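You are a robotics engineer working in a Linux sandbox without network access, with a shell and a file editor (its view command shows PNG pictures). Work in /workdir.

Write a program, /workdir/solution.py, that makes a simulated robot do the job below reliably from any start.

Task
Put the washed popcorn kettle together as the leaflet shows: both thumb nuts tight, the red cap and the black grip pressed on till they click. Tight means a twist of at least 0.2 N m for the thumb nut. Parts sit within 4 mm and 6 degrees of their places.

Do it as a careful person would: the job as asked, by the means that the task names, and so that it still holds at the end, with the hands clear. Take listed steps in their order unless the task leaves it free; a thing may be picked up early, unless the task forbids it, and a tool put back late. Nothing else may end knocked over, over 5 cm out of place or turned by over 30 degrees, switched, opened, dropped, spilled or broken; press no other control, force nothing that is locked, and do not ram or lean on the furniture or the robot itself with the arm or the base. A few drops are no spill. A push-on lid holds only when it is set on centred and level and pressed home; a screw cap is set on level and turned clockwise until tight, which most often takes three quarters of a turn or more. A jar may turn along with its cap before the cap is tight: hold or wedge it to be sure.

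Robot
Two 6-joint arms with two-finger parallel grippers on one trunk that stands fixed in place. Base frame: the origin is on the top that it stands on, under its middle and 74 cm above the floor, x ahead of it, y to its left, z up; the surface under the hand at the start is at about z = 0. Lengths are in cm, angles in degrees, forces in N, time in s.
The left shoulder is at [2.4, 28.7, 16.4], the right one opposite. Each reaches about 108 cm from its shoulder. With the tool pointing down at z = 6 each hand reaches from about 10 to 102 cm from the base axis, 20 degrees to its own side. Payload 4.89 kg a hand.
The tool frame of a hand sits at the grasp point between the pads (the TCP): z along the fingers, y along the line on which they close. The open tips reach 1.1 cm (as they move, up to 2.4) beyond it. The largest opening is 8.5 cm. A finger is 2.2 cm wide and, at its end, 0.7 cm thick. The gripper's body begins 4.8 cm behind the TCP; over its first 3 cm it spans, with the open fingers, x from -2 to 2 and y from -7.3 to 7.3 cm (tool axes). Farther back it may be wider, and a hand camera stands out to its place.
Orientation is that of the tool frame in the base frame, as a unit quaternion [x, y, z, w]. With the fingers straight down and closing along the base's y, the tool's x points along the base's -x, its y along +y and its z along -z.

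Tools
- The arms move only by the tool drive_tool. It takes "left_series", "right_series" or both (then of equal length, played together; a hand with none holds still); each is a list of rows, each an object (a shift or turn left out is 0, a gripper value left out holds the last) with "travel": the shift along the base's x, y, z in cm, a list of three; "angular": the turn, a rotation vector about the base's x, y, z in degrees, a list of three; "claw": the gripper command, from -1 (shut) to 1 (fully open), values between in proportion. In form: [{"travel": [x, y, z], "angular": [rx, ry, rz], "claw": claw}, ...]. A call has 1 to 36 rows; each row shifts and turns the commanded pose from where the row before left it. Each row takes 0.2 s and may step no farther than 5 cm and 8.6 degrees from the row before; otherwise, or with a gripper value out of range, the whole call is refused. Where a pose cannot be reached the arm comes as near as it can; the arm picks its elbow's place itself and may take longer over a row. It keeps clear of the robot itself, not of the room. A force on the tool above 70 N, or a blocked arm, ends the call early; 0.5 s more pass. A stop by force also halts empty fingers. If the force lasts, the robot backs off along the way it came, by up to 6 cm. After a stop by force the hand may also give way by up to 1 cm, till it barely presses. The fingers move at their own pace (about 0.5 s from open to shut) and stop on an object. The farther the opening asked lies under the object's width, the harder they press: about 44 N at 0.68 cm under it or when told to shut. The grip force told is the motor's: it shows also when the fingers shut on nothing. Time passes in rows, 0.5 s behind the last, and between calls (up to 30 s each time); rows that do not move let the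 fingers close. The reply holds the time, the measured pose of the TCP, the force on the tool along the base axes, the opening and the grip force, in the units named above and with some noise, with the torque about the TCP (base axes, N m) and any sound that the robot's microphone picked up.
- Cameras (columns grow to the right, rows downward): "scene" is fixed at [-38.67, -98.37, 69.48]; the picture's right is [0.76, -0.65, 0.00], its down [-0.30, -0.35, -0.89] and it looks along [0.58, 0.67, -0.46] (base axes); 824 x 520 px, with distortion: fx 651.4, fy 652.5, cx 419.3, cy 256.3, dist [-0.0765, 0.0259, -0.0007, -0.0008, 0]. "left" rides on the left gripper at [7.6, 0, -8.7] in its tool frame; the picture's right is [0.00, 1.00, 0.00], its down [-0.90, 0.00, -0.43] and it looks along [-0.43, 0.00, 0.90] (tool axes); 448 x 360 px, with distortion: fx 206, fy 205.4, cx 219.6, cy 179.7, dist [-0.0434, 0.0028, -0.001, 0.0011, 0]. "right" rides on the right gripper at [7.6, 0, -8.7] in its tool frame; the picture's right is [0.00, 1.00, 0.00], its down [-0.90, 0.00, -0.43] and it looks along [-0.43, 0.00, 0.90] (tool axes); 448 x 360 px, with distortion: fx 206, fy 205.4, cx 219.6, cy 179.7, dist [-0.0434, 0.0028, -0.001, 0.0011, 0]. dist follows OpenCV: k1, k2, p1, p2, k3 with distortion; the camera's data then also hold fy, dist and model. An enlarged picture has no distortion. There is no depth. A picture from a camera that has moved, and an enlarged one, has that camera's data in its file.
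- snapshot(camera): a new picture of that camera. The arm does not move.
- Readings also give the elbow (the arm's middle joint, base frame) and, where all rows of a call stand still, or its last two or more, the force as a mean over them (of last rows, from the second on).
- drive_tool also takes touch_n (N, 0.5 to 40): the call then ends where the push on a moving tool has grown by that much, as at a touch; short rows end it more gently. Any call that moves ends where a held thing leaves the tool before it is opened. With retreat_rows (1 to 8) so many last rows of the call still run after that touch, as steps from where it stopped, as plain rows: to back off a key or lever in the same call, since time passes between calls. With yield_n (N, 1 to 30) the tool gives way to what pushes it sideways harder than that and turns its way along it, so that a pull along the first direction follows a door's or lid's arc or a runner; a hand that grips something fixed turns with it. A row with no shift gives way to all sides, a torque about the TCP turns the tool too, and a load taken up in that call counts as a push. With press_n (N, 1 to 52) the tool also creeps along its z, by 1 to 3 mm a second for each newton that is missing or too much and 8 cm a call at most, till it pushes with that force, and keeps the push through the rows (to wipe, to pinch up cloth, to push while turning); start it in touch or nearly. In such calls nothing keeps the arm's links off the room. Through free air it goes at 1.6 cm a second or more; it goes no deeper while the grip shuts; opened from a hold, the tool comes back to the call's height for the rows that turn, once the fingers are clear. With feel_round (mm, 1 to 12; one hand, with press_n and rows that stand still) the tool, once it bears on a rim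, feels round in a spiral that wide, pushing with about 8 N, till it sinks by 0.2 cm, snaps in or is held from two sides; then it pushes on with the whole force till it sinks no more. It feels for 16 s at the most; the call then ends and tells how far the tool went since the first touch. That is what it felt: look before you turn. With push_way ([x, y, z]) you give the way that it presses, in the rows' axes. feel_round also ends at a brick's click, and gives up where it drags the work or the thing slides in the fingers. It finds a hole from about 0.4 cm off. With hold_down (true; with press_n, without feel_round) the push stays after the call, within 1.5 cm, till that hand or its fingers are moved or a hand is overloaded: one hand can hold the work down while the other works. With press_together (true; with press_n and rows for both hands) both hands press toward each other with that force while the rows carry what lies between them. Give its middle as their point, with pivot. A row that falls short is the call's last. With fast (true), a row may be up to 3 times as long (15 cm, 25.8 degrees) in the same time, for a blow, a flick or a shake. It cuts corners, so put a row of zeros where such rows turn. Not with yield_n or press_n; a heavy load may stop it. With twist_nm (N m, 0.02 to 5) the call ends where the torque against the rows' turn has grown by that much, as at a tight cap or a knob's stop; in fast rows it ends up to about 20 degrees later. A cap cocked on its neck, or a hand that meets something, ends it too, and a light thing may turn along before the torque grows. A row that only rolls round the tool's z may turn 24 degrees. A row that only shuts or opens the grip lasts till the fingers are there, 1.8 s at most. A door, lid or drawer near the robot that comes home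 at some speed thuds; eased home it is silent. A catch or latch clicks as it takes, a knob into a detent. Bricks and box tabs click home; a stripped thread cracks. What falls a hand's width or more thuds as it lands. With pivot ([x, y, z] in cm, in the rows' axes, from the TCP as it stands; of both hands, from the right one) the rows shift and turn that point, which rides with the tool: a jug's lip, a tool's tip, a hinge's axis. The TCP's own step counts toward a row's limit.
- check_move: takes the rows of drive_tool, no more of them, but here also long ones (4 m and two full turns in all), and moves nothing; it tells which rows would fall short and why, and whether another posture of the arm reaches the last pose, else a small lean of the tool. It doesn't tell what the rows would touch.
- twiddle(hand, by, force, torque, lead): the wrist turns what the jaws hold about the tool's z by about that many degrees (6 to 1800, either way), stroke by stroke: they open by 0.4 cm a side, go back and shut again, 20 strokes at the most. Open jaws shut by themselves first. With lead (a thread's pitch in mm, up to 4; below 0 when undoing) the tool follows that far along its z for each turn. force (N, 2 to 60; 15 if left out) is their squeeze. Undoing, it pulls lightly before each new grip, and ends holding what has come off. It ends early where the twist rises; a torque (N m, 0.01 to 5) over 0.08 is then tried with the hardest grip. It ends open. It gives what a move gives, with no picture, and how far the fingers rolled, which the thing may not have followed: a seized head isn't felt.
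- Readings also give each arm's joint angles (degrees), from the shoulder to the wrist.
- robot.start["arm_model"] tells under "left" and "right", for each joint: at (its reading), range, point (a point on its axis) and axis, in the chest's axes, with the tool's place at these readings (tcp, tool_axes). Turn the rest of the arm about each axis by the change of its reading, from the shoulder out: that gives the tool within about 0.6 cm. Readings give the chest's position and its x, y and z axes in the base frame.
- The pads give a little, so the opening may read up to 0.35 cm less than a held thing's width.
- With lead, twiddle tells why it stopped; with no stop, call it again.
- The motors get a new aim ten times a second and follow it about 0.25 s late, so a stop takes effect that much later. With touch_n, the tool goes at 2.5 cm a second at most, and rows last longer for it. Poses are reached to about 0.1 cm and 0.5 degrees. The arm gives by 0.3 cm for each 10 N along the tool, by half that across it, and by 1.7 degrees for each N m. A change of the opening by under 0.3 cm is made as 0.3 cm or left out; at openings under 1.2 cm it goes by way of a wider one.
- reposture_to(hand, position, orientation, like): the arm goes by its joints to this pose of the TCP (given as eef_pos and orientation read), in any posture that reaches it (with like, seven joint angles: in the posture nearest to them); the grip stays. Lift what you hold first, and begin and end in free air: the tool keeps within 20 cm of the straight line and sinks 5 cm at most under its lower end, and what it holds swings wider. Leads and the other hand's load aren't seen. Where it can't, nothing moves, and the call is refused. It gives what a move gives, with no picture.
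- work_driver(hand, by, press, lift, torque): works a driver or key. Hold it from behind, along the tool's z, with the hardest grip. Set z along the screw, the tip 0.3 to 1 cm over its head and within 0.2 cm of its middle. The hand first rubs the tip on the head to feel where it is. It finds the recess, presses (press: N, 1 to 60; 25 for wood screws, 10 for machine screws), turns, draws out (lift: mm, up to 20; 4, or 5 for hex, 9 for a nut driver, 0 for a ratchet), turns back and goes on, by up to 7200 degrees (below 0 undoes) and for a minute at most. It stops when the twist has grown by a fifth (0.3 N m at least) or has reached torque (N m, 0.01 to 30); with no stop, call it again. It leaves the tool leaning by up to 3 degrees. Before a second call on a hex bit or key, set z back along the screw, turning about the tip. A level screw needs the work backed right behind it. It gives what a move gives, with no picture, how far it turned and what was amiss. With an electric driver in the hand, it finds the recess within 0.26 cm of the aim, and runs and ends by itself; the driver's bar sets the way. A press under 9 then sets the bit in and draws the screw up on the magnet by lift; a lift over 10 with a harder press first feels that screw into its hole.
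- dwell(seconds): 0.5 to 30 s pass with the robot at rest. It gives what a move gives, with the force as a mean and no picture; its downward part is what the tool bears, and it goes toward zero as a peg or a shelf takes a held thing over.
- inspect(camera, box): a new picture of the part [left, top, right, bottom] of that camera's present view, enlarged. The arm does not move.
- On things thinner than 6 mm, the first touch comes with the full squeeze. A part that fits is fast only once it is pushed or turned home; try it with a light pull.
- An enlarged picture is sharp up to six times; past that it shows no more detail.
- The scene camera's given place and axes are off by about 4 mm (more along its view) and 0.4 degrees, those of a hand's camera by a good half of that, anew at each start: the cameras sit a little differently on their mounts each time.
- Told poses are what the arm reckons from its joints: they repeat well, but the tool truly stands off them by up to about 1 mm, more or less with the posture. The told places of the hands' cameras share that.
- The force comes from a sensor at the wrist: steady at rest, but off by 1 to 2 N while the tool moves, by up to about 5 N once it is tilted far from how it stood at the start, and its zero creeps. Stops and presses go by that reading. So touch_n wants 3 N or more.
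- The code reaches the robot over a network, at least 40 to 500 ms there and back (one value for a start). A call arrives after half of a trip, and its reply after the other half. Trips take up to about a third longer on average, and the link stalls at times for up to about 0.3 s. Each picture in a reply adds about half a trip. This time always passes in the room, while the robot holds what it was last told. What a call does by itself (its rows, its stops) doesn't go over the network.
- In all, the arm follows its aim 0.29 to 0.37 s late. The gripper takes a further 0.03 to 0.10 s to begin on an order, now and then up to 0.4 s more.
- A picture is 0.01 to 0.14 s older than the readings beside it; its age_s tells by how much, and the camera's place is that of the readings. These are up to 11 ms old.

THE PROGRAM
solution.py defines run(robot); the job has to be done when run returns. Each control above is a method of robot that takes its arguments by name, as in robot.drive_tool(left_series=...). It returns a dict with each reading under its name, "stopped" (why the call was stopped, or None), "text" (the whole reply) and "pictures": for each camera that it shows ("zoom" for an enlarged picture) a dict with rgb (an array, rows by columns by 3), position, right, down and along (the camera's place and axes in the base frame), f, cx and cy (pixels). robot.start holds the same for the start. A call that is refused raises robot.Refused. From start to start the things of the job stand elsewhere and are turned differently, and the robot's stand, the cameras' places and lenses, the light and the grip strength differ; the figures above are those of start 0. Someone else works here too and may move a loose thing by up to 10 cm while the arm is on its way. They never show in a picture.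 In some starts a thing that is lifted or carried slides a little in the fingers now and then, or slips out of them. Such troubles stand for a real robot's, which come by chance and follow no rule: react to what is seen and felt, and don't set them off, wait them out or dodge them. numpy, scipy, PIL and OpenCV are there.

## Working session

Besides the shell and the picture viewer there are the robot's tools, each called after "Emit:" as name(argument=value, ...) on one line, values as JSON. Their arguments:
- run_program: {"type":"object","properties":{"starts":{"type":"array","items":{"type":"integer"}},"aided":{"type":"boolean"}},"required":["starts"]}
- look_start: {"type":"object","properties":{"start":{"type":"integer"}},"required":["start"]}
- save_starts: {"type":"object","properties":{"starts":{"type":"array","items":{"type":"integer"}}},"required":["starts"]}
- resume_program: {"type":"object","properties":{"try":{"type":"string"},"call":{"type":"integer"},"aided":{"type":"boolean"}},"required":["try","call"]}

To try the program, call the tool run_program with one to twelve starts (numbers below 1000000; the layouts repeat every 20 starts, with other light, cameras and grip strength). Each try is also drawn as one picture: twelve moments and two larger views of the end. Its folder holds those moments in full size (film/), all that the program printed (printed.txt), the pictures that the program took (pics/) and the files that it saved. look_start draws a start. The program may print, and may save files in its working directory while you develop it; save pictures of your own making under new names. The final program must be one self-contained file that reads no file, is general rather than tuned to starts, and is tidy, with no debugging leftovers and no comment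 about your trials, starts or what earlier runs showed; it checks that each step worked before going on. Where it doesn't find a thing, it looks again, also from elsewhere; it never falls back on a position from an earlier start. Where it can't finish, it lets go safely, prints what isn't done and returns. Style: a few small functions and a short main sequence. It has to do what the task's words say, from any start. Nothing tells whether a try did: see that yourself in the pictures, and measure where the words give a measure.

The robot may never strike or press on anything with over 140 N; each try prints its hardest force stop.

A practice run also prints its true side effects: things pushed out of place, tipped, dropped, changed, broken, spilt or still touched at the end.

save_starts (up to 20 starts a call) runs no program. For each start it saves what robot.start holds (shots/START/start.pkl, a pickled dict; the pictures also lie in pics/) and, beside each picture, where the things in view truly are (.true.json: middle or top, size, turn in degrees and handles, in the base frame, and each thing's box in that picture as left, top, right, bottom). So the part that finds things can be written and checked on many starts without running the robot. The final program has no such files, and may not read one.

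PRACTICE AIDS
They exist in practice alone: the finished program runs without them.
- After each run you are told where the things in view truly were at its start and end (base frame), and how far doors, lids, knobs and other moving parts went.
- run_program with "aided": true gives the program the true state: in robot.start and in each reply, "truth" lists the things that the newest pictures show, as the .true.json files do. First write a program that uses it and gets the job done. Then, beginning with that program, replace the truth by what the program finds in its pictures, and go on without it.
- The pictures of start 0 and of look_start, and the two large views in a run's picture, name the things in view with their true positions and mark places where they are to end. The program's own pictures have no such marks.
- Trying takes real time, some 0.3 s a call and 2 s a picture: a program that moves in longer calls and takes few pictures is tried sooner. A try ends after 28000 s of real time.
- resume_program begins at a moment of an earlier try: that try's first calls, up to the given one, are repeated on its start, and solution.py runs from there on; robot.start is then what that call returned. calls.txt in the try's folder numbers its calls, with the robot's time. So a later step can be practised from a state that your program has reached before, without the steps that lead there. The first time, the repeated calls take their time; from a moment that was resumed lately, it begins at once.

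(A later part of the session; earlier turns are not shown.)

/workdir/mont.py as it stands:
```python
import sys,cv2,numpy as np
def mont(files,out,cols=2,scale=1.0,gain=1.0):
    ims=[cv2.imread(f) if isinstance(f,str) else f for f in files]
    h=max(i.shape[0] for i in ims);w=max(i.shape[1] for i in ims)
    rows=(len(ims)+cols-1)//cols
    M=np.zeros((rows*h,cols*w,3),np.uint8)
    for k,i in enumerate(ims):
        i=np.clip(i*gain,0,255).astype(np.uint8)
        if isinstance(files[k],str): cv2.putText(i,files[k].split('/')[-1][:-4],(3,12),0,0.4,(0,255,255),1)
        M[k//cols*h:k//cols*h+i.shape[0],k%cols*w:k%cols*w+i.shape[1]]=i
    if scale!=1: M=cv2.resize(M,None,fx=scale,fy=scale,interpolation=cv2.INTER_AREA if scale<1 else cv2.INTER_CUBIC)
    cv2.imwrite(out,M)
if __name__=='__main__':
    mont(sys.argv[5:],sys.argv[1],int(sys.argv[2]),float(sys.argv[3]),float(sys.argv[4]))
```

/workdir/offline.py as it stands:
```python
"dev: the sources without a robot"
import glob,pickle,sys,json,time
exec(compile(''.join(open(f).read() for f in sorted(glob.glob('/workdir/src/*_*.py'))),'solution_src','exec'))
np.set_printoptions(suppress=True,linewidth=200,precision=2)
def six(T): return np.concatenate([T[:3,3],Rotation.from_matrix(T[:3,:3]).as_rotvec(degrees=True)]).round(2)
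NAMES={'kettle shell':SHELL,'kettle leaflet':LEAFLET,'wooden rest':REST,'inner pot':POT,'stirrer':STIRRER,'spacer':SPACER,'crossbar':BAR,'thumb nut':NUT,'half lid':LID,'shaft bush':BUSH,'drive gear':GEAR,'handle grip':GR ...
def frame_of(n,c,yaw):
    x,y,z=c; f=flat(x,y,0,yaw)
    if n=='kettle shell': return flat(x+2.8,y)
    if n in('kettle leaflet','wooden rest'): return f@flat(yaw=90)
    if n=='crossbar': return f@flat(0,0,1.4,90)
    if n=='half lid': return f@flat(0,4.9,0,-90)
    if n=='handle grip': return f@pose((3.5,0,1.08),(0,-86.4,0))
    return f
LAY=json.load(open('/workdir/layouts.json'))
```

```bash
cd /workdir && cat exp/log.py; cat devs.py devr.py; cat mock.py; ls runs | tail -30; ls shots | head -50
```

```text
import pickle,time,traceback
np.set_printoptions(suppress=True,linewidth=200,precision=2)
def six(T): return np.concatenate([T[:3,3],Rotation.from_matrix(T[:3,:3]).as_rotvec(degrees=True)]).round(2)
TN={SHELL:'kettle shell',LEAFLET:'kettle leaflet',POT:'inner pot',STIRRER:'stirrer',SPACER:'spacer',BAR:'crossbar',NUT:'thumb nut',LID:'half lid',BUSH:'shaft bush',GEAR:'drive gear',GRIP:'handle grip',CAP:'shaft cap'}
class Spy:
    def __init__(s,robot): s.r=robot; s.start=robot.start; s.Refused=robot.Refused; s.n=0; s.t=0; s.truth=[]; s.last={}
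    def __getattr__(s,name):
        def call(**k):
            s.n+=1; r=getattr(s.r,name)(**k); s.t=r.get('t',s.t)
            if r.get('truth'): s.truth=r['truth']
            if name=='check_move':
                if 'every row' not in r['text']: say('  check_move:',r['text'][:200])
                return r
            if 'right_force' in r: s.last=r
            if r.get('heard'): say('  HEARD',r['heard'])
            if r['stopped'] and 'as much as was asked' not in r['stopped']: say('  STOPPED',name,r['stopped'][:220])
            if name=='twiddle': say('  twiddle',r.get('fingers rolled'),r.get('strokes'),r[k['hand']+'_eef_pos'],r[k['hand']+'_force'])
            if 'press_n' in k: a='left' if 'left_series' in k else 'right'; say('  press',k['press_n'],r[a+'_eef_pos'],r[a+'_force'],r[a+'_wrist_torque'])
            return r
        return call
SPY=None; RECS=[]; T0=time.time()
def say(*a): print('%3d %4.0f'%(SPY.n,SPY.t),*a)
def true_of(kind,frame):
    c=middle_of(kind,frame); T=[u for u in SPY.truth if u['name']==TN.get(kind)]
    if not T: return ''
    u=min(T,key=lambda u:norm(u['centre']-c)); return 'true-c %s yaw %s tilt %s'%((u['centre']-c).round(1),u['yaw'],u['tilt'])
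def wrap_(name,after,before=None,cls=None):
    f=getattr(cls,name) if cls else globals()[name]
    def g(*a,**k):
        m=before(*a,**k) if before else None
        try: r=f(*a,**k)
        except Trouble as e: say('  !',name,type(e).__name__,e); raise
        if after: after(r,m,*a,**k)
        return r
    setattr(cls,name,g) if cls else globals().__setitem__(name,g)
def _pic(r,m,arm,around=None): r.n,r.tool,r.opening,r.wood,r.side=SPY.n,arm.tool,arm.opening,arm.wood,arm.side
wrap_('picture',_pic,cls=Arm)
def rec(tag,kind,p,frame,res,**k): RECS.append(dict(tag=tag,kind=kind.name,n=p.n,cam=p.pose,tool=p.tool,opening=p.opening,wood=p.wood,start=frame,frame=res[0],found=res[1],truth=SPY.truth,**k))
def _refine(r,m,kind,p,frame,reach):
    rec('refine',kind,p,frame,r,reach=reach); d=step_between(frame,r[0])
    say('   see',p.side[0],kind.name,'%.2f'%r[1],'at',six(r[0])[:3],'yaw %.1f'%yaw_of(r[0]),'d',d[0][:2],'%.1f'%d[1][2],true_of(kind,r[0]) if r[1]>.5 else '')
wrap_('refine',_refine)
KIND={k.outline:k for k in list(TN)}
def _fit(r,m,outline,pics,frame,play,*a,**k):
    if 'camera_play' in k: say('  calib %.2f'%r[1],six(r[0]))
    elif not a:
        rec('free' if play is FREE else 'shut',KIND[outline],pics[0],frame,r); say('   free' if play is FREE else '   shut','%.2f'%r[1],'w',pics[0].opening,six(inv(frame)@r[0]))
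wrap_('fit',_fit)
wrap_('calibrate',lambda r,m,arm,shell: say('  mount',arm.side,six(arm.mount),'%.4f'%np.linalg.det(arm.mount)))
wrap_('table_edge',lambda r,m,p: say('edge',r))
wrap_('travel',lambda r,m,arm,goal,*a: say('  travel',arm.side[0],goal[:3,3].round(),'lean %d'%(180-tilt_of(goal)),'%.0fs'%(SPY.t-m)) if SPY.t-m>9 else 0,lambda *a:SPY.t,cls=Arm)
wrap_('fit_on',None,lambda room,thing,f: say('=====',thing.kind.name,thing.pose[:2,3].round(1),'real %.0f'%(time.time()-T0)))
wrap_('take',lambda r,m,thing,o: say('  took',r.side,'lean %d/%d'%(180-tilt_of(r.tool),180-tilt_of(inv(r.hold))),'hold',six(r.hold)[:3],'w',r.opening))
wrap_('has_slid',lambda r,m,arm: say('  SLID' if r else '  firm',six(inv(m)@arm.hold) if r else '','w',arm.opening),lambda arm:arm.hold)
wrap_('sink',lambda r,m,arm,h: say('    sink %.2f'%r,arm.tool[:3,3],'F',SPY.last[arm.side+'_force'],'calls',SPY.n-m),lambda *a:SPY.n)
wrap_('thread',lambda r,m,arm,tool,e: say('  thread',e,'hop',r))
wrap_('lower',lambda r,m,arm,place,seat: say('  lower',r,'part-seat',(arm.tool@arm.hold-place)[:3,3]))
for n in ('screw_down','press_home','sight'): wrap_(n,lambda r,m,room,thing,n=n: say(' ',n,thing.kind.name,r) if n!='sight' or not r else 0)
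for n in ('put_back','open_spot','find'): wrap_(n,None,lambda *a,n=n: say('  >>',n))
_run=run
def run(robot):
    global SPY
    SPY=Spy(robot)
    try: _run(SPY)
    except Exception: traceback.print_exc()
    pickle.dump(RECS,open('recs.pkl','wb')); say('END real %.0f cpu %.0f'%(time.time()-T0,time.process_time()))
"dev: survey data"
exec(open('/workdir/offline.py').read())
from mont import mont
LM=np.array([[0,-.9026,-.4305,7.6],[1,0,0,0],[0,-.4305,.9026,-8.7],[0,0,0,1]])
def surveys(sel=None):
    for f in sorted(glob.glob('/workdir/runs/00[78]_start*/survey.pkl'),key=lambda f:f.split('start')[1]):
        n=int(f.split('start')[1].split('/')[0])
        if sel and n not in sel: continue
        D=pickle.load(open(f,'rb')); pics=[]; wood={}
        for d in D[1:]:
            side,p=list(d['pictures'].items())[0]; T=told_pose(p)
            wood[side]=wood_in(p['rgb'])
            tool=T@inv(LM); pic=Picture(p,T,wood[side])
            for b in finger_blocks(8.52): pic.hide(apply(tool,b))
            pic.truth=d['truth']; pic.tool=tool; pic.side=side; pics.append(pic)
        yield n,pics,D[0]
def load(path):
    d=json.load(open(path+'.json')); d['rgb']=cv2.imread(path+'.png')[...,::-1].copy(); return d
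def wide(run):
    wood={}
    for f in sorted(glob.glob(run+'/pics/*_left.png')+glob.glob(run+'/pics/*_right.png')):
        if '000_' in f: continue
        d=load(f[:-4]); side=f[:-4].split('_')[-1]; wood[side]=wood_in(d['rgb']); T=told_pose(d)
        p=Picture(d,T,wood[side]); p.tool=T@inv(LM); p.side=side; p.name=f.split('/')[-1]; p.wood=wood[side]
        for b in finger_blocks(8.52): p.hide(apply(p.tool,b))
        yield p
"dev: recorded fits of a run"
exec(open('/workdir/devs.py').read())
KINDS={k.name:k for k in list(globals().values()) if isinstance(k,Kind)}
def recs(run):
    run='/workdir/runs/'+run
    calls=[int(l.split()[0]) for l in open(run+'/calls.txt') if l.split()[0].isdigit() and l.split()[-1] in('snapshot','inspect')]
    files=sorted([f for f in glob.glob(run+'/pics/*.png') if '/000_' not in f],key=lambda f:int(f.split('/')[-1].split('_')[0]))
    M=dict(zip(calls[-len(files):],files)); R=pickle.load(open(run+'/recs.pkl','rb'))
    off=0 if R[0]['n'] in M else min(M)-R[0]['n']
    for r in R: r['file']=M[r['n']+off][:-4]; r['run']=run.split('/')[-1]
    return R
def pic(r):
    p=Picture(load(r['file']),r['cam'],r['wood'])
    for b in finger_blocks(r['opening']): p.hide(apply(r['tool'],b))
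    return p
def overlay(p,outline,frame,text='',gain=None,s=1):
    im=p.data['rgb'].astype(np.float32); im=(255*np.clip(im/(gain or max(np.percentile(im,99),40)),0,1)**.7).astype(np.uint8); im=cv2.resize(im,None,fx=s,fy=s).copy()
    if frame is not None:
        t=Trace(p,outline,frame)
        if len(t.points):
            w,sure=t.nearest_edges(max(.015*t.scale,1.2))
            for uv,k in zip(t.uv,sure): cv2.circle(im,tuple(np.round((uv+.5)*s-.5).astype(int)),1,(0,255,0) if k>.3 else (255,0,0),-1)
    cv2.putText(im,text,(3,14),0,.45,(255,255,0)); return im
def sheet(ims,cols=4,out='/tmp/m.png'):
    ims=ims+[np.zeros_like(ims[0])]*(-len(ims)%cols)
    cv2.imwrite(out,np.vstack([np.hstack(ims[i:i+cols]) for i in range(0,len(ims),cols)])[...,::-1])
def show(rs,cols=4): sheet([overlay(pic(r),KINDS[r['kind']].outline,r['frame'],'%s %d %s %.2f'%(r['run'],r['n'],r['tag'],r['found'])) for r in rs],cols)
"dev: kinematic dry run"
exec(open('/workdir/offline.py').read())
class Mock:
    class Refused(Exception): pass
    def __init__(s):
        s.T={'left':pointing((54,15.3,36.3)),'right':pointing((58.7,-41.8,29.5))}; s.w={'left':8.52,'right':8.52}; s.t=0
        p=pickle.load(open('/workdir/runs/007_start21/survey.pkl','rb'))[0]['pictures']; s.start=dict(s.rep(),pictures=p)
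    def rep(s,**k):
        r=dict(stopped=None,text='every row is in reach'); r.update(k)
        for a,T in s.T.items(): r.update({a+'_eef_pos':T[:3,3],a+'_orientation':Rotation.from_matrix(T[:3,:3]).as_quat(),a+'_width':s.w[a]})
        return r
    def check_move(s,**k):
        assert len(list(k.values())[0])<=36; return s.rep()
    def drive_tool(s,**k):
        for a in s.T:
            for row in k.get(a+'_series',[]):
                s.t+=.2
                if 'claw' in row: s.w[a]=4.26*(row['claw']+1)
                else:
                    assert norm(row['travel'])<=5 and norm(row['angular'])<=8.6
                    s.T[a]=stepped(s.T[a],np.array(row['travel']),row['angular'])
        s.t+=.8
        return s.rep(heard='snap' if 'press_n' in k else None)
    def twiddle(s,hand,**k): s.T[hand]=raised(s.T[hand],-.55); return s.rep(stopped='torque asked for')
def look_closely(arm,thing): return True
def has_slid(arm): return False
def close_on(arm,thing,tool):
    arm.move(tool); arm.jaws(thing.kind.width); arm.part,arm.hold=thing,inv(arm.tool)@thing.pose
    LOG.append('%s:%s%d/%d'%(thing.kind.name.split()[-1][:4],arm.side[0],180-tilt_of(tool),180-tilt_of(inv(arm.hold)))); return True
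def lower(arm,place,seat): arm.move(place@inv(arm.hold)); return True
def sink(arm,h): arm.move(raised(arm.aim,h+.6-arm.aim[2,3])); return .6
_travel=Arm.travel
def travel(s,*a):
    t=time.time()
    try: _travel(s,*a)
    except NoWay: LOG.append('NOWAY(%s %s %.0fs)'%(s.side,a[0][:3,3].round(),time.time()-t)); raise
Arm.travel=travel
def find(room,things,views=OVERVIEWS):
    for side,tool in views:
        with suppress(NoWay): next(a for a in room.arms if a.side==side).travel(tool)
def survey(room,shell,leaflet,bar):
    for a in room.arms: a.move(raised(a.aim,max(42-a.aim[2,3],0)))
    for a in room.arms: a.travel(a.park)
    for t in LAYOUT:
        if t['name']=='wooden rest': room.things.append(Thing(REST))
        for th in room.things:
            if th.pose is None and th.kind is NAMES.get(t['name']):
                th.pose=th.home=frame_of(t['name'],t['c'],rng.uniform(0,360) if th.kind is GRIP else t['yaw']); break
    room.wall=shell.pose[1,3]+64
    find(room,[])
    for a in room.arms[::-1]:
        for yaw in (0,90,-90,180):
            with suppress(NoWay): a.travel(pointing((*shell.pose[:2,3],17),yaw))
if __name__=='__main__':
  for n in sys.argv[1:]:
    LAYOUT=LAY[str(int(n)%20)]; LOG=[]; rng=np.random.default_rng(int(n)); t0=time.time(); r=Mock(); run(r)
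    print(n,'cpu %.0f robot %.0f'%(time.time()-t0,r.t),' '.join(LOG),flush=True)
008_start39
009_start0
010_start0
011_start0
012_start40
012_start45
013_start40
013_start42
013_start45
014_start42
014_start45
015_start49
016_start56
017_start56
018_start56
019_start56
020_start56
021_start56
022_start42
022_start49
022_start56
023_start60
023_start61
023_start62
024_start63
024_start64
024_start65
024_start66
024_start67
024_start68
0
1
10
11
12
13
14
15
16
17
18
19
2
3
4
5
6
7
8
9
```

View /workdir/start0/pics/000_scene.png

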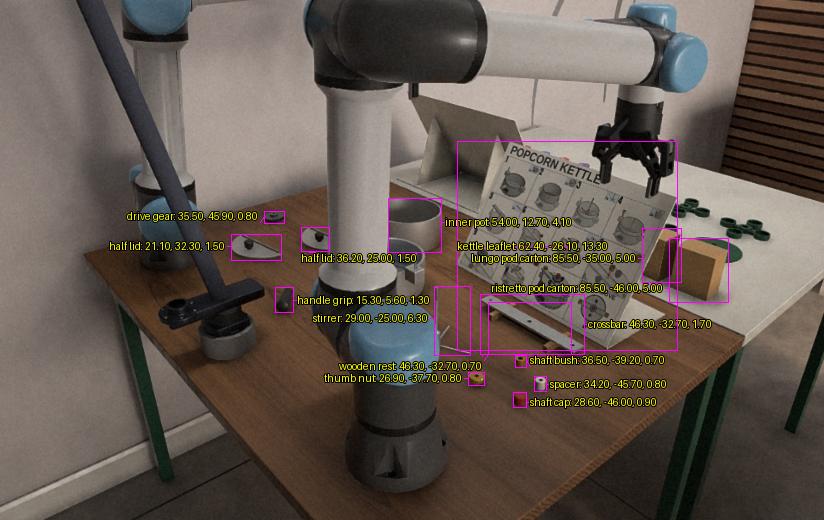

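```bash
cd /workdir && for s in 64 65 66; do echo "#### $s"; grep -n -B9 -A14 "left the tool" runs/024_start$s/printed.txt | cut -c1-190 | head -120; done
```

```text
#### 64
251-527 1234   lower True part-seat [ 0.07 -0.05  0.03]
252-530 1238    see l half lid 0.99 at [35.09 -7.11  9.7 ] yaw -180.0 d [ 0.13 -0.03] 0.2 true-c [-0.  -0.  -0.3] yaw -90.0 tilt 0
253-530 1238 ===== shaft bush [ 30.1 -61.6] real 1726
254-531 1238    see l shaft 0.91 at [35.06 -7.14  2.5 ] yaw 0.3 d [-0.04  0.03] -0.1 
255-536 1252   travel r [ 32. -62.  10.] lean 15 11s
256-537 1252    see r shaft bush 0.93 at [ 30.08 -61.62   0.  ] yaw -0.5 d [0.02 0.  ] -0.0 true-c [0. 0. 0.] yaw -117.0 tilt 0
257-542 1260    shut 0.88 w 1.68 [ 0.03 -0.    0.    0.    0.    0.  ]
258-542 1260    free 0.81 w 1.68 [ 0.   -0.01  0.03 -0.65 -0.7  -0.  ]
259-543 1263   took right lean 14/14 hold [-0.36  0.02  2.91] w 1.68
260:545 1265   STOPPED drive_tool stopped in row 5 (right hand): the held thing left the tool; the commanded pose is now the measured one
261-545 1265   ! travel Trouble the right arm was stopped on its way
262-shaft bush: the right arm was stopped on its way
263-545 1265   >> put_back
264-545 1265   >> find
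265-550 1273    see r shaft bush 0.99 at [ 33.44 -59.82   0.  ] yaw -0.5 d [0.19 0.18] 0.0 true-c [-0.  0.  0.] yaw -116.0 tilt 0
266-550 1273    see r shaft bush 0.52 at [ 32.99 -60.22   0.9 ] yaw -137.9 d [-0.96 -0.21] -137.4 true-c [-0.1 -0.  -0.2] yaw -116.0 tilt 0
267-554 1280    see r shaft 0.90 at [35.09 -7.13  2.5 ] yaw 0.4 d [-0.    0.04] 0.0 
268-558 1289    see r shaft bush 0.99 at [ 33.44 -59.81   0.  ] yaw -0.5 d [-0.    0.01] -0.0 true-c [-0.  0.  0.] yaw -116.0 tilt 0
269-563 1298    shut 1.00 w 1.82 [ 0.03 -0.    0.    0.    0.    0.  ]
270-563 1298    free 0.93 w 1.82 [ 0.04  0.01 -0.08  0.24 -0.47  0.  ]
271-564 1300   took right lean 14/14 hold [-0.37 -0.01  2.93] w 1.82
272-567 1307    free 1.00 w 1.82 [ 0.    0.01  0.08  0.06 -0.32  0.  ]
273-567 1307   firm  w 1.82
274-570 1314     sink 0.01 [35.41 -7.36 17.34] F [0.4, 0.0, 0.1] calls 1
--
277-573 1321   lower True part-seat [-0.01  0.04 -0.01]
278-576 1325    see r shaft bush 0.59 at [35.1  -7.06 11.1 ] yaw 0.4 d [0.   0.07] -0.0 true-c [-0.1  0.1  0. ] yaw -175.0 tilt 0
279-576 1325 ===== drive gear [38.6 37. ] real 1827
280-577 1325    see r shaft 0.94 at [35.08 -7.1   2.5 ] yaw 0.4 d [-0.02  0.06] 0.1 
281-582 1339   travel l [40. 35.  9.] lean 15 11s
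282-583 1339    see l drive gear 0.90 at [38.34 37.05  0.  ] yaw 41.1 d [-0.24  0.04] -0.0 true-c [-0.  0.  0.] yaw 131.0 tilt 0
283-591 1353    shut 0.89 w 5.02 [-0.02  0.09  0.    0.    0.    0.06]
284-591 1353    free 0.89 w 5.02 [ 0.    0.   -0.    0.13 -0.08  0.01]
285-592 1356   took left lean 15/15 hold [-0.17  0.01  2.46] w 5.02
286:594 1360   STOPPED drive_tool stopped in row 13 (left hand): the held thing left the tool; the commanded pose is now the measured one
287-594 1360   ! travel Trouble the left arm was stopped on its way
288-drive gear: the left arm was stopped on its way
289-594 1360   >> put_back
290-594 1360   >> find
291-599 1366    see l drive gear 0.92 at [51.33  3.34  0.  ] yaw -2.6 d [0.33 0.09] -26.5 true-c [-0.   0.2  0. ] yaw 178.0 tilt 0
292-603 1375    see l shaft 0.96 at [35.03 -7.14  2.5 ] yaw -0.0 d [-0.07  0.02] -0.4 
293-607 1381    see l drive gear 0.90 at [51.37  3.45  0.  ] yaw -2.6 d [0.04 0.11] 0.1 true-c [-0.1  0.   0. ] yaw 178.0 tilt 0
294-615 1395    shut 0.90 w 4.95 [-0.04  0.04  0.    0.    0.    0.37]
295-615 1395    free 0.91 w 4.95 [-0.02  0.02  0.03  0.16  0.03  0.04]
296-616 1398   took left lean 0/0 hold [ 0.01 -0.03  2.24] w 4.95
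297-619 1402    free 0.87 w 4.95 [ 0.01  0.   -0.03  0.03 -0.01 -0.  ]
298-619 1402   firm  w 4.95
299-625 1413     sink -0.00 [35.04 -7.16 16.64] F [0.7, -0.2, -1.3] calls 1
300-625 1413   thread 2.6 hop [0. 0. 0.]
#### 65
148-315  564   STOPPED twiddle the twist at the wrist rose to the torque asked for
149-315  564   twiddle 201.0 4 [30.08, 8.47, 13.64] [0.1, -0.4, -0.3]
150-317  567   screw_down thumb nut True
151-317  567 ===== thumb nut [ 20.1 -58.4] real 868
152-321  571    see r stud 0.94 at [ 29.99 -12.41  -0.01] yaw -0.1 d [-0.04 -0.03] -0.0 
153-325  580    see r thumb nut 0.61 at [ 20.09 -58.37   0.  ] yaw -0.5 d [-0.05  0.05] 0.0 true-c [-0.1  0.1  0.1] yaw -86.0 tilt 0
154-330  587    shut 0.69 w 2.52 [-0.05  0.01  0.    0.    0.    0.  ]
155-330  587    free 0.73 w 2.52 [ 0.03 -0.02 -0.09 -0.56  0.14  0.  ]
156-331  589   took right lean 14/14 hold [-0.33 -0.01  3.02] w 2.52
157:333  591   STOPPED drive_tool stopped in row 6 (right hand): the held thing left the tool; the commanded pose is now the measured one
158-333  591   ! travel Trouble the right arm was stopped on its way
159-thumb nut: the right arm was stopped on its way
160-333  591   >> put_back
161-333  591   >> find
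162-342  602    see r thumb nut 0.76 at [ 26.76 -55.28   0.  ] yaw -0.5 d [0.26 0.21] 0.0 true-c [-6.8 -3.   3. ] yaw -87.0 tilt 0
163-342  602    see r thumb nut 0.64 at [ 27.62 -54.75   1.3 ] yaw 32.9 d [0.37 0.76] 33.4 true-c [-7.  -3.1  2.5] yaw -87.0 tilt 0
164-342  602    see r thumb nut 0.89 at [ 26.45 -55.45   1.5 ] yaw 179.5 d [-0.05  0.05] -0.0 true-c [-6.4 -2.8  3. ] yaw -87.0 tilt 0
165-346  608    see r stud 0.90 at [ 30.01 -12.38  -0.01] yaw -0.1 d [-0.01  0.01] -0.0 
166-346  608   >> open_spot
167-346  608   ! take Trouble no hand gets to it
168-thumb nut: no hand gets to it
169-347  608    see r stud 0.94 at [ 30.   -12.37  -0.01] yaw -0.1 d [-0.02  0.01] -0.0 
170-347  608   >> open_spot
171-347  608   ! take Trouble no hand gets to it
#### 66
207-448  922    see r shaft bush 0.75 at [35.14 -6.99 11.1 ] yaw -1.1 d [ 0.08 -0.03] 0.0 true-c [-0.1 -0.   0. ] yaw -144.0 tilt 0
208-448  922 ===== drive gear [35.6 35.4] real 1413
209-449  922    see r shaft 0.94 at [35.09 -6.98  2.5 ] yaw -1.1 d [ 0.07 -0.01] -0.3 
210-454  933   travel l [37. 34.  9.] lean 15 9s
211-455  933    see l drive gear 0.83 at [35.49 35.46  0.  ] yaw -50.3 d [-0.13  0.06] -0.1 true-c [-0.3  0.   0. ] yaw -50.0 tilt 0
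212-463  945    shut 0.86 w 4.99 [ 0.01 -0.06  0.    0.    0.   -0.03]
213-463  945    free 0.85 w 4.99 [-0.02  0.01  0.03  0.24  0.32  0.03]
214-464  946   took left lean 14/14 hold [-0.2  -0.02  2.47] w 4.99
215-466  949   HEARD thud
216:466  949   STOPPED drive_tool stopped in row 11 (left hand): the held thing left the tool; the commanded pose is now the measured one
217-466  949   ! travel Trouble the left arm was stopped on its way
218-drive gear: the left arm was stopped on its way
219-466  949   >> put_back
220-466  949   >> find
221-475  957    see l drive gear 0.85 at [48.4   8.45  0.  ] yaw -9.8 d [0.15 0.2 ] 21.5 true-c [-0.1  0.  -0. ] yaw -9.0 tilt 0
222-479  964    see l shaft 0.96 at [35.08 -6.99  2.5 ] yaw -1.7 d [ 0.06 -0.02] -0.8 
223-483  968    see l drive gear 0.89 at [48.37  8.44  0.  ] yaw -9.8 d [-0.03 -0.02] -0.0 true-c [-0.1  0.1  0. ] yaw -9.0 tilt 0
224-491  980    shut 0.82 w 4.96 [-0.02  0.02  0.    0.    0.   -0.15]
225-491  980    free 0.84 w 4.96 [-0.03  0.02  0.04  0.29  0.14  0.06]
226-492  981   took left lean 0/0 hold [ 0.06 -0.01  2.17] w 4.96
227-495  985    free 0.85 w 4.96 [ 0.01  0.04 -0.   -0.02 -0.03 -0.07]
228-495  985   firm  w 4.96
229-499  992     sink 0.00 [35.16 -6.98 16.57] F [-0.5, -0.2, -1.5] calls 1
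230-499  992   thread 2.6 hop [0. 0. 0.]
```

```bash
cd /workdir && cat offline.py; cat runs/024_start66/printed.txt | cut -c1-170 | sed -n 1,200p
```

```text
"dev: the sources without a robot"
import glob,pickle,sys,json,time
exec(compile(''.join(open(f).read() for f in sorted(glob.glob('/workdir/src/*_*.py'))),'solution_src','exec'))
np.set_printoptions(suppress=True,linewidth=200,precision=2)
def six(T): return np.concatenate([T[:3,3],Rotation.from_matrix(T[:3,:3]).as_rotvec(degrees=True)]).round(2)
NAMES={'kettle shell':SHELL,'kettle leaflet':LEAFLET,'wooden rest':REST,'inner pot':POT,'stirrer':STIRRER,'spacer':SPACER,'crossbar':BAR,'thumb nut':NUT,'half lid':LID,'shaft bush':BUSH,'drive gear':GEAR,'handle grip':GRIP,'shaft cap':CAP}
def frame_of(n,c,yaw):
    x,y,z=c; f=flat(x,y,0,yaw)
    if n=='kettle shell': return flat(x+2.8,y)
    if n in('kettle leaflet','wooden rest'): return f@flat(yaw=90)
    if n=='crossbar': return f@flat(0,0,1.4,90)
    if n=='half lid': return f@flat(0,4.9,0,-90)
    if n=='handle grip': return f@pose((3.5,0,1.08),(0,-86.4,0))
    return f
LAY=json.load(open('/workdir/layouts.json'))
  7   11 edge 53.5
  7   11   >> find
 12   16    see r shell 0.91 at [35.32 -7.28  0.  ] yaw -0.2 d [ 0.04 -0.1 ] -3.6 
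 13   16    see r leaflet 0.91 at [ 64.39 -38.89   0.  ] yaw 0.6 d [0.42 1.11] -4.4 true-c [3.4 0.4 0.1] yaw -89.0 tilt 0
 17   26   travel l [35. -7. 17.] lean 0 10s
 39   40   calib 0.96 [35.03 -6.94  0.01  0.    0.   -0.01]
 39   40   mount left [ 0.05 -0.04  0.3  -0.11 -0.18 -0.01] 0.9964
 43   52   travel r [35. -7. 17.] lean 0 13s
 65   71   calib 0.96 [35.07 -6.98  0.01  0.    0.   -0.27]
 65   71   mount right [-0.09 -0.12  0.07 -0.17  0.18  0.06] 0.9968
 65   71   >> find
 70   80    see r crossbar 1.00 at [ 44.01 -36.08   1.4 ] yaw 8.0 d [ 0.05 -0.05] 0.6 true-c [-0.1  0.1  0.1] yaw -82.0 tilt 0
 71   80    see r stirrer 0.96 at [ 26.23 -34.11   0.  ] yaw 9.4 d [0.13 0.  ] 2.8 true-c [-0.2  0.   0. ] yaw 100.0 tilt 0
 72   80    see r black grip 0.42 at [47.91 15.06  1.08] yaw -7.6 d [-0.06  0.76] -0.2 
 72   80    see r black grip 0.54 at [41.14 15.86  1.08] yaw 175.5 d [0.1  0.67] 2.9 true-c [-19.3  17.4  -0. ] yaw 69.0 tilt 87
 73   80    see r black grip 0.26 at [11.43 13.59  1.08] yaw -38.0 d [-0.89  1.15] -1.8 
 73   80    see r black grip 0.31 at [ 5.63 16.93  1.08] yaw 147.8 d [-1.05  0.38] 4.0 
 74   80    see r drive gear 0.13 at [10.13 15.45  0.  ] yaw -30.6 d [1.38 0.95] 0.6 
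 75   80    see r drive gear 0.16 at [46.79 15.73  0.  ] yaw 21.7 d [1.29 0.23] -2.2 
 76   80    see r thumb nut 0.97 at [ 27.45 -48.97   0.  ] yaw -0.5 d [0.2  0.27] -0.0 true-c [-0.2 -0.   0.1] yaw 21.0 tilt 0
 76   80    see r thumb nut 0.56 at [ 28.36 -48.6    1.3 ] yaw 22.5 d [0.36 0.65] 23.0 true-c [-0.4 -0.1 -0.5] yaw 21.0 tilt 0
 76   80    see r thumb nut 0.98 at [ 27.14 -49.06   1.5 ] yaw 179.5 d [-0.11  0.19] -0.0 true-c [0.2 0.1 0.1] yaw 21.0 tilt 0
 77   80    see r thumb nut 0.96 at [55.42 -7.67  0.  ] yaw -0.5 d [0.18 0.08] 0.0 true-c [-0.3  0.1  0.1] yaw 10.0 tilt 0
 77   80    see r thumb nut 0.48 at [55.45 -8.71  1.3 ] yaw -86.1 d [-0.55 -0.96] -85.6 
 77   80    see r thumb nut 0.92 at [55.45 -7.25  1.5 ] yaw 179.5 d [0.2  0.49] 0.0 true-c [-0.3 -0.3  0. ] yaw 10.0 tilt 0
 78   80    see r red cap 0.80 at [ 38.43 -52.18   0.  ] yaw -0.5 d [0.19 0.06] 0.0 true-c [-0.1  0.1  0.1] yaw 164.0 tilt 0
 78   80    see r red cap 0.49 at [ 38.22 -51.31   1.  ] yaw 99.0 d [-0.88  0.94] 99.5 
 78   80    see r red cap 0.67 at [ 38.49 -52.15   1.7 ] yaw 179.5 d [0.23 0.1 ] 0.0 true-c [-0.2  0.1  0. ] yaw 164.0 tilt 0
 79   80    see r shaft bush 1.00 at [ 18.35 -48.63   0.  ] yaw -0.5 d [0.1  0.12] 0.0 true-c [-0.2 -0.1  0. ] yaw -83.0 tilt 0
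 79   80    see r shaft bush 0.63 at [ 17.8  -48.74   0.9 ] yaw -169.0 d [-1.15  0.02] -168.5 true-c [-0.3 -0.1 -0.2] yaw -83.0 tilt 0
 80   80    see r spacer 0.99 at [ 37.88 -46.68   0.  ] yaw -0.5 d [0.13 0.07] 0.0 true-c [-0.1 -0.   0. ] yaw -157.0 tilt 0
 80   80    see r spacer 0.37 at [ 38.27 -47.51   0.9 ] yaw -50.9 d [-0.28 -0.75] -50.4 
 81   80    see r spacer 0.98 at [ 50.6  -50.43   0.  ] yaw -0.5 d [0.1  0.07] 0.0 true-c [-0.1  0.1  0. ] yaw 14.0 tilt 0
 81   80    see r spacer 0.57 at [ 49.99 -50.95   0.9 ] yaw -144.9 d [-1.31 -0.44] -144.4 true-c [-0.1  0.2 -0.1] yaw 14.0 tilt 0
 86   90    see r half lid 0.93 at [46.2  22.26  0.  ] yaw -153.9 d [-0.14 -0.06] -2.5 true-c [-1.6 -1.3 -0.3] yaw -64.0 tilt 0
 87   90    see r half lid 0.83 at [5.2  9.65 0.  ] yaw 109.7 d [ 0.15 -0.04] 3.2 true-c [-1.4  1.  -0.3] yaw -160.0 tilt 0
 88   90    see r black grip 0.34 at [23.61 30.1   1.08] yaw -124.4 d [-0.79  0.07] -11.5 
 88   90    see r black grip 0.69 at [26.95 36.27  1.08] yaw 69.4 d [-0.16 -0.2 ] 2.2 true-c [-0.4 -0.  -0. ] yaw 69.0 tilt 87
 89   90    see r drive gear 0.93 at [35.62 35.4   0.  ] yaw -50.2 d [0.12 0.15] -18.9 true-c [-0.4  0.1  0. ] yaw -50.0 tilt 0
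 94  104   travel l [56. 14. 36.] lean 24 10s
 96  104    see l inner pot 0.97 at [62.03 17.41  0.  ] yaw -0.6 d [0.19 0.29] -0.1 true-c [-0.2  0.1  0. ] yaw 23.0 tilt 0
 96  104 ===== inner pot [62.  17.4] real 138
100  108    see l shell 0.99 at [35.08 -6.97  0.01] yaw -0.3 d [0.01 0.  ] -0.1 true-c [-0.1 -0.   0. ] yaw -90.0 tilt 0
104  114    see l inner pot 1.00 at [61.9  17.38  0.  ] yaw -0.5 d [-0.13 -0.03] 0.0 true-c [-0.1  0.1  0. ] yaw 23.0 tilt 0
110  122    shut 0.91 w 0.24 [-0.01 -0.02  0.    0.    0.    0.  ]
110  122    free 0.92 w 0.24 [-0.01 -0.01 -0.03 -0.06  0.1   0.  ]
111  123   took left lean 0/0 hold [ 0.   -7.83  8.47] w 0.24
114  128    free 0.93 w 0.24 [-0.02  0.14 -0.14  0.74  0.15  0.  ]
114  128   SLID [-0.02  0.14 -0.14  0.74  0.15 -0.  ] w 0.24
117  129    free 0.94 w 0.24 [ 0.04  0.    0.04  0.11 -0.16  0.  ]
117  129   firm  w 0.24
121  135     sink 0.01 [40.6 -1.5 16.8] F [-0.5, 0.0, -4.5] calls 1
121  135   thread 6.8 hop [0. 0. 0.]
124  139     sink -0.05 [40.62 -1.5  14.74] F [-0.5, 0.4, -4.5] calls 1
124  139   thread 4.8 hop [0. 0. 0.]
126  145     sink 0.57 [40.64 -1.52 10.66] F [-0.8, -0.8, -2.3] calls 2
126  145   lower True part-seat [-0.01 -0.06 -0.01]
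129  148    see l inner pot 0.98 at [35.1 -7.   2.2] yaw -0.3 d [ 0.02 -0.03] 0.1 true-c [ 0. -0.  0.] yaw -22.0 tilt 0
129  148 ===== stirrer [ 26.2 -34.1] real 197
130  148    see l inner pot 0.98 at [35.1 -7.   2.2] yaw -0.2 d [ 0. -0.] 0.1 true-c [-0.  0.  0.] yaw -22.0 tilt 0
135  159   travel r [ 27. -32.  17.] lean 15 9s
136  159    see r stirrer 0.71 at [ 26.   -34.18   0.  ] yaw 9.5 d [-0.23 -0.07] 0.1 true-c [-0.   0.1  0.1] yaw 100.0 tilt 0
144  170    shut 0.71 w 0.79 [-0.04  0.01  0.    0.    0.    0.01]
144  170    free 0.74 w 0.79 [ 0.02  0.01 -0.21 -0.98  1.03 -0.04]
145  171   took right lean 14/14 hold [-2.18  0.    9.69] w 0.79
148  176    free 0.89 w 0.79 [ 0.1   0.05 -0.14  0.26 -1.48  0.34]
148  176   SLID [ 0.09  0.05 -0.14  0.26 -1.48  0.36] w 0.79
151  178    free 0.89 w 0.79 [ 0.06  0.12 -0.17  0.86  0.06 -0.01]
151  178   SLID [ 0.06  0.12 -0.17  0.86  0.06 -0.02] w 0.79
154  179    free 0.89 w 0.79 [ 0.01 -0.02 -0.19 -0.13 -0.27 -0.07]
154  179   firm  w 0.79
159  187     sink 0.01 [35.37 -7.36 19.94] F [0.4, -0.1, 0.2] calls 1
159  187   thread 7.9 hop [0. 0. 0.]
163  193     sink -0.02 [35.38 -7.35 14.31] F [-0.5, -1.0, 0.6] calls 2
163  193   thread 2.3 hop [0. 0. 0.]
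165  197     sink 0.38 [35.41 -7.33 12.51] F [0.5, 0.5, 1.5] calls 2
165  197   lower True part-seat [ 0.08 -0.04 -0.22]
168  200    see r stirrer 0.71 at [35.02 -6.97  2.5 ] yaw -0.8 d [-0.08  0.03] -0.6 true-c [-0.  -0.   0.1] yaw 0.0 tilt 0
168  200 ===== spacer [ 37.9 -46.7] real 264
169  200    see r stud 0.96 at [35.09  3.42  0.01] yaw -0.3 d [-0.03 -0.  ] -0.0 
173  206    see r spacer 1.00 at [ 37.82 -46.72   0.  ] yaw -0.5 d [-0.07 -0.04] -0.0 true-c [-0.  0.  0.] yaw -157.0 tilt 0
178  213    shut 0.87 w 1.63 [-0.01  0.01  0.    0.    0.    0.  ]
178  213    free 0.87 w 1.63 [ 0.02  0.02 -0.04  0.56 -0.54 -0.  ]
179  215   took right lean 15/15 hold [-0.36 -0.01  2.91] w 1.63
182  223    free 0.91 w 1.63 [-0.03  0.01  0.1  -0.42  0.68  0.  ]
182  223   firm  w 1.63
185  228     sink 0.03 [35.3   3.06 14.53] F [0.1, -0.9, 0.5] calls 1
185  228   thread 3.3 hop [0. 0. 0.]
187  232     sink 0.46 [35.31  3.06 11.76] F [0.7, -0.2, 1.4] calls 2
187  232   lower True part-seat [ 0.    0.01 -0.14]
190  235    see r spacer 0.71 at [35.15  3.42  9.  ] yaw -0.3 d [ 0.06 -0.  ] -0.0 true-c [-0. -0.  0.] yaw 98.0 tilt 0
190  235 ===== spacer [ 50.6 -50.4] real 315
194  240    see r stud 0.98 at [ 35.08 -17.41   0.01] yaw -0.3 d [ 0.06 -0.04] -0.0 
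198  245    see r spacer 0.91 at [ 50.56 -50.36   0.  ] yaw -0.5 d [-0.04  0.08] 0.0 true-c [-0.1  0.1  0. ] yaw 14.0 tilt 0
206  255    shut 0.85 w 1.8 [-0.02  0.03  0.    0.    0.    0.  ]
206  255    free 0.94 w 1.8 [ 0.1  -0.06 -0.1  -0.74 -1.02  0.  ]
207  257   took right lean 0/0 hold [0.05 0.01 2.73] w 1.8
210  262    free 0.90 w 1.8 [ 0.03  0.01 -0.1   0.22  0.22  0.  ]
210  262   firm  w 1.8
216  270     sink -0.07 [ 35.07 -17.36  14.26] F [0.4, -0.6, 1.1] calls 1
216  270   thread 3.3 hop [0. 0. 0.]
218  275     sink 0.59 [ 35.1  -17.33  11.72] F [0.5, 0.4, 1.1] calls 2
218  275   lower True part-seat [ 0.02  0.   -0.01]
221  278    see r spacer 0.74 at [ 35.12 -17.42   9.  ] yaw -0.3 d [ 0.04 -0.01] 0.0 true-c [-0.  0.  0.] yaw 119.0 tilt 0
221  278 ===== crossbar [ 44.  -36.1] real 366
225  283    see r stud 0.90 at [35.06  3.41  0.01] yaw -0.3 d [-0.06 -0.01] -0.0 
228  286    see r stud 0.96 at [ 35.06 -17.39   0.01] yaw -0.3 d [ 0.04 -0.01] -0.0 
229  286    see r shaft 0.98 at [35.15 -6.99  2.5 ] yaw -0.7 d [ 0.13 -0.02] 0.1 
233  291    see r crossbar 1.00 at [ 43.87 -36.04   1.4 ] yaw 7.9 d [-0.14  0.04] -0.1 true-c [0.  0.  0.1] yaw -82.0 tilt 0
241  301    shut 1.00 w 3.0 [ 0.06  0.03  0.    0.    0.   -0.43]
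241  301    free 1.00 w 3.0 [ 0.    0.01 -0.07 -0.26 -0.11  0.01]
242  303   took right lean 0/0 hold [0.02 0.03 1.87] w 3.0
245  312   travel r [35. -7. 21.] lean 0 10s
246  312    free 0.94 w 3.0 [-0.05  0.03 -0.01 -0.33  0.18 -0.11]
246  312   firm  w 3.0
252  321     sink 0.08 [35.22 -6.96 16.35] F [1.3, 0.2, -1.3] calls 1
252  321   thread 4.5 hop [0. 0. 0.]
258  328     sink 0.08 [35.02 -6.96 13.57] F [0.7, -0.2, -1.8] calls 1
258  328   thread 1.72 hop [0. 0. 0.]
260  332     sink 0.63 [35.04 -6.95 12.5 ] F [0.1, 0.1, -1.7] calls 2
260  332   lower True part-seat [-0.04  0.01  0.03]
263  334    see r crossbar 0.81 at [35.09 -6.97 10.6 ] yaw -0.4 d [0.03 0.01] -0.4 true-c [-0.1 -0.   0.1] yaw 90.0 tilt 0
263  334 ===== thumb nut [ 27.4 -49. ] real 437
267  340    see r stud 0.98 at [35.07  3.44  0.01] yaw -0.3 d [-0.05  0.01] -0.0 
271  348    see r thumb nut 0.69 at [ 27.31 -49.05   0.  ] yaw -0.5 d [-0.13 -0.08] 0.0 true-c [-0.   0.1  0.1] yaw 21.0 tilt 0
276  355    shut 0.59 w 2.56 [-0.01 -0.02  0.    0.    0.    0.  ]
276  355    free 0.65 w 2.56 [ 0.02  0.01 -0.09  0.03  0.58 -0.  ]
277  357   took right lean 15/15 hold [-0.35  0.01  3.01] w 2.56
280  363    free 0.56 w 2.56 [ 0.02 -0.03 -0.   -0.92  0.02 -0.01]
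281  363    free 0.65 w 2.56 [-0.02 -0.03 -0.03 -0.59  0.93 -0.01]
281  363   firm  w 2.56
287  372     sink 0.07 [35.47  3.23 15.  ] F [0.2, -1.0, 0.4] calls 1
287  372   thread 0.64 hop [0. 0. 0.]
289  374     sink 0.61 [35.41  3.2  14.69] F [0.5, -0.9, 2.0] calls 2
289  374   lower True part-seat [-0.05 -0.01  0.01]
292  377    see r thumb nut 0.71 at [35.04  3.45 11.68] yaw -0.3 d [-0.03  0.01] -0.0 true-c [-0. -0. -0.] yaw -22.0 tilt 0
300  455   twiddle 1050.0 7 [35.04, 3.47, 14.24] [-0.2, -0.8, 1.0]
301  517   twiddle 900.0 6 [35.05, 3.43, 13.81] [0.4, -1.0, 0.7]
302  551   STOPPED twiddle the twist at the wrist rose to the torque asked for
302  551   twiddle 200.0 4 [35.02, 3.43, 13.72] [0.8, -0.7, 0.6]
304  554   screw_down thumb nut True
304  554 ===== thumb nut [55.4 -7.7] real 853
308  558    see r stud 0.96 at [ 35.02 -17.36   0.01] yaw -0.3 d [-0.    0.02] -0.0 
312  564    see r thumb nut 0.66 at [55.13 -7.58  0.  ] yaw -0.5 d [-0.29  0.09] 0.0 true-c [-0.  -0.   0.1] yaw 10.0 tilt 0
318  573    shut 0.78 w 2.59 [-0.02  0.03  0.    0.    0.    0.  ]
318  573    free 0.83 w 2.59 [ 0.07  0.02 -0.07  0.37 -0.61 -0.01]
319  574   took right lean 0/0 hold [0.01 0.04 2.82] w 2.59
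322  578    free 0.72 w 2.59 [ 0.08 -0.04 -0.03  0.34 -0.29  0.01]
322  578   SLID [ 0.08 -0.04 -0.03  0.34 -0.29  0.02] w 2.59
325  582    free 0.63 w 2.59 [-0.05 -0.01  0.03 -3.51  1.12 -0.06]
325  582   firm  w 2.59
329  588     sink 0.00 [ 35.01 -17.34  14.78] F [0.7, 0.3, 0.4] calls 1
329  588   thread 0.64 hop [0. 0. 0.]
331  590     sink 0.61 [ 34.98 -17.38  14.54] F [0.0, -0.6, 2.2] calls 2
331  590   lower True part-seat [ 0.01 -0.06  0.01]
334  593    see r thumb nut 0.69 at [ 35.01 -17.37  11.68] yaw -0.3 d [-0.01 -0.01] 0.0 true-c [-0. -0. -0.] yaw -20.0 tilt 0
343  668   twiddle 1050.0 7 [35.0, -17.41, 14.1] [0.9, -0.5, 1.6]
344  730   twiddle 900.0 6 [34.91, -17.42, 13.76] [0.7, -0.2, 1.0]
345  764   STOPPED twiddle the twist at the wrist rose to the torque asked for
345  764   twiddle 200.0 4 [34.93, -17.41, 13.67] [0.8, -0.2, 0.4]
347  767   screw_down thumb nut True
347  767 ===== half lid [46.2 22.3] real 1234
351  771    see r thumb nut 0.72 at [35.04  3.4  11.1 ] yaw -0.3 d [ 0.   -0.06] 0.0 true-c [-0.  0. -0.] yaw -47.0 tilt 0
354  774    see r thumb nut 0.77 at [ 34.94 -17.39  11.1 ] yaw -0.3 d [-0.06 -0.02] 0.0 true-c [-0. -0. -0.] yaw -47.0 tilt 0
360  785    see l half lid 0.98 at [46.03 22.24  0.  ] yaw -153.9 d [-0.17 -0.02] 0.0 true-c [-1.4 -1.3 -0.3] yaw -64.0 tilt 0
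368  795    shut 0.91 w 2.16 [-0.01  0.02  0.    0.    0.   -0.02]
368  795    free 0.91 w 2.16 [ 0.02 -0.01  0.05 -0.12  0.08  0.07]
369  796   took left lean 0/0 hold [-4.14  2.41  4.02] w 2.16
372  808   travel l [40. -7. 19.] lean 0 11s
373  808    free 0.83 w 2.16 [ 0.08 -0.05 -0.04  0.15 -0.57  0.12]
373  808   SLID [ 0.08 -0.05 -0.04  0.15 -0.57  0.12] w 2.16
376  809    free 0.81 w 2.16 [ 0.04 -0.01  0.   -0.02 -0.02 -0.03]
376  809   firm  w 2.16
381  816     sink 0.06 [39.84 -7.   13.99] F [-0.6, -0.1, -0.7] calls 1
381  816   thread 0.9 hop [0. 0. 0.]
383  819     sink 0.58 [39.8  -6.99 13.66] F [-0.2, -0.2, 0.8] calls 2
383  819   lower True part-seat [ 0.04 -0.03 -0.03]
386  822    see l half lid 0.85 at [35.09 -7.02  9.7 ] yaw 0.2 d [ 0.1  -0.02] 0.4 true-c [-0.1  0.  -0.3] yaw 90.0 tilt 0
386  822 ===== half lid [5.2 9.7] real 1300
390  831    see l thumb nut 0.71 at [35.11  3.41 11.1 ] yaw -0.3 d [ 0.07 -0.04] 0.0 true-c [-0.1 -0.  -0. ] yaw -47.0 tilt 0
394  840   travel r [ 36. -18.  23.] lean 9 10s
395  840    see r thumb nut 0.78 at [ 34.93 -17.39  11.1 ] yaw -0.3 d [-0.07 -0.01] 0.0 true-c [-0. -0. -0.] yaw -47.0 tilt 0
400  851   travel l [ 8. 15. 10.] lean 30 10s
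401  851    see l half lid 1.00 at [4.99 9.78 0.  ] yaw 109.6 d [-0.21  0.13] -0.1 true-c [-1.2  0.8 -0.3] yaw -160.0 tilt 0
409  862    shut 0.99 w 2.16 [-0.03  0.04  0.    0.    0.    0.12]
409  862    free 0.99 w 2.16 [-0.   -0.    0.06 -0.26  0.05 -0.05]
410  863   took left lean 29/29 hold [-2.32 -4.66  3.49] w 2.16
413  871    free 0.94 w 2.16 [ 0.    0.02  0.07 -0.15  0.45 -0.33]
413  871   firm  w 2.16
417  877     sink 0.00 [30.53 -6.05 14.14] F [-1.3, -0.9, 0.2] calls 1
417  877   thread 0.9 hop [0. 0. 0.]
419  880     sink 0.53 [30.5  -6.01 13.82] F [-0.9, -0.7, 1.6] calls 2
419  880   lower True part-seat [ 0.02 -0.04 -0.08]
422  882    see l half lid 0.99 at [35.07 -7.02  9.7 ] yaw 179.0 d [ 0.05 -0.03] -0.5 true-c [-0.1 -0.  -0.3] yaw -91.0 tilt 0
422  882 ===== shaft bush [ 18.4 -48.6] real 1365
423  882    see l shaft 0.83 at [35.06 -6.96  2.5 ] yaw -1.1 d [0.04 0.01] -0.3 
429  893    see r shaft bush 0.94 at [ 18.29 -48.75   0.  ] yaw -0.5 d [-0.07 -0.12] 0.0 true-c [-0.1  0.   0. ] yaw -83.0 tilt 0
436  902    shut 0.60 w 1.76 [-0.05 -0.02  0.    0.    0.    0.  ]
436  902    free 0.73 w 1.76 [ 0.04  0.01 -0.16  0.15 -0.67  0.  ]
437  904   took right lean 29/29 hold [-0.65 -0.01  3.02] w 1.76
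```

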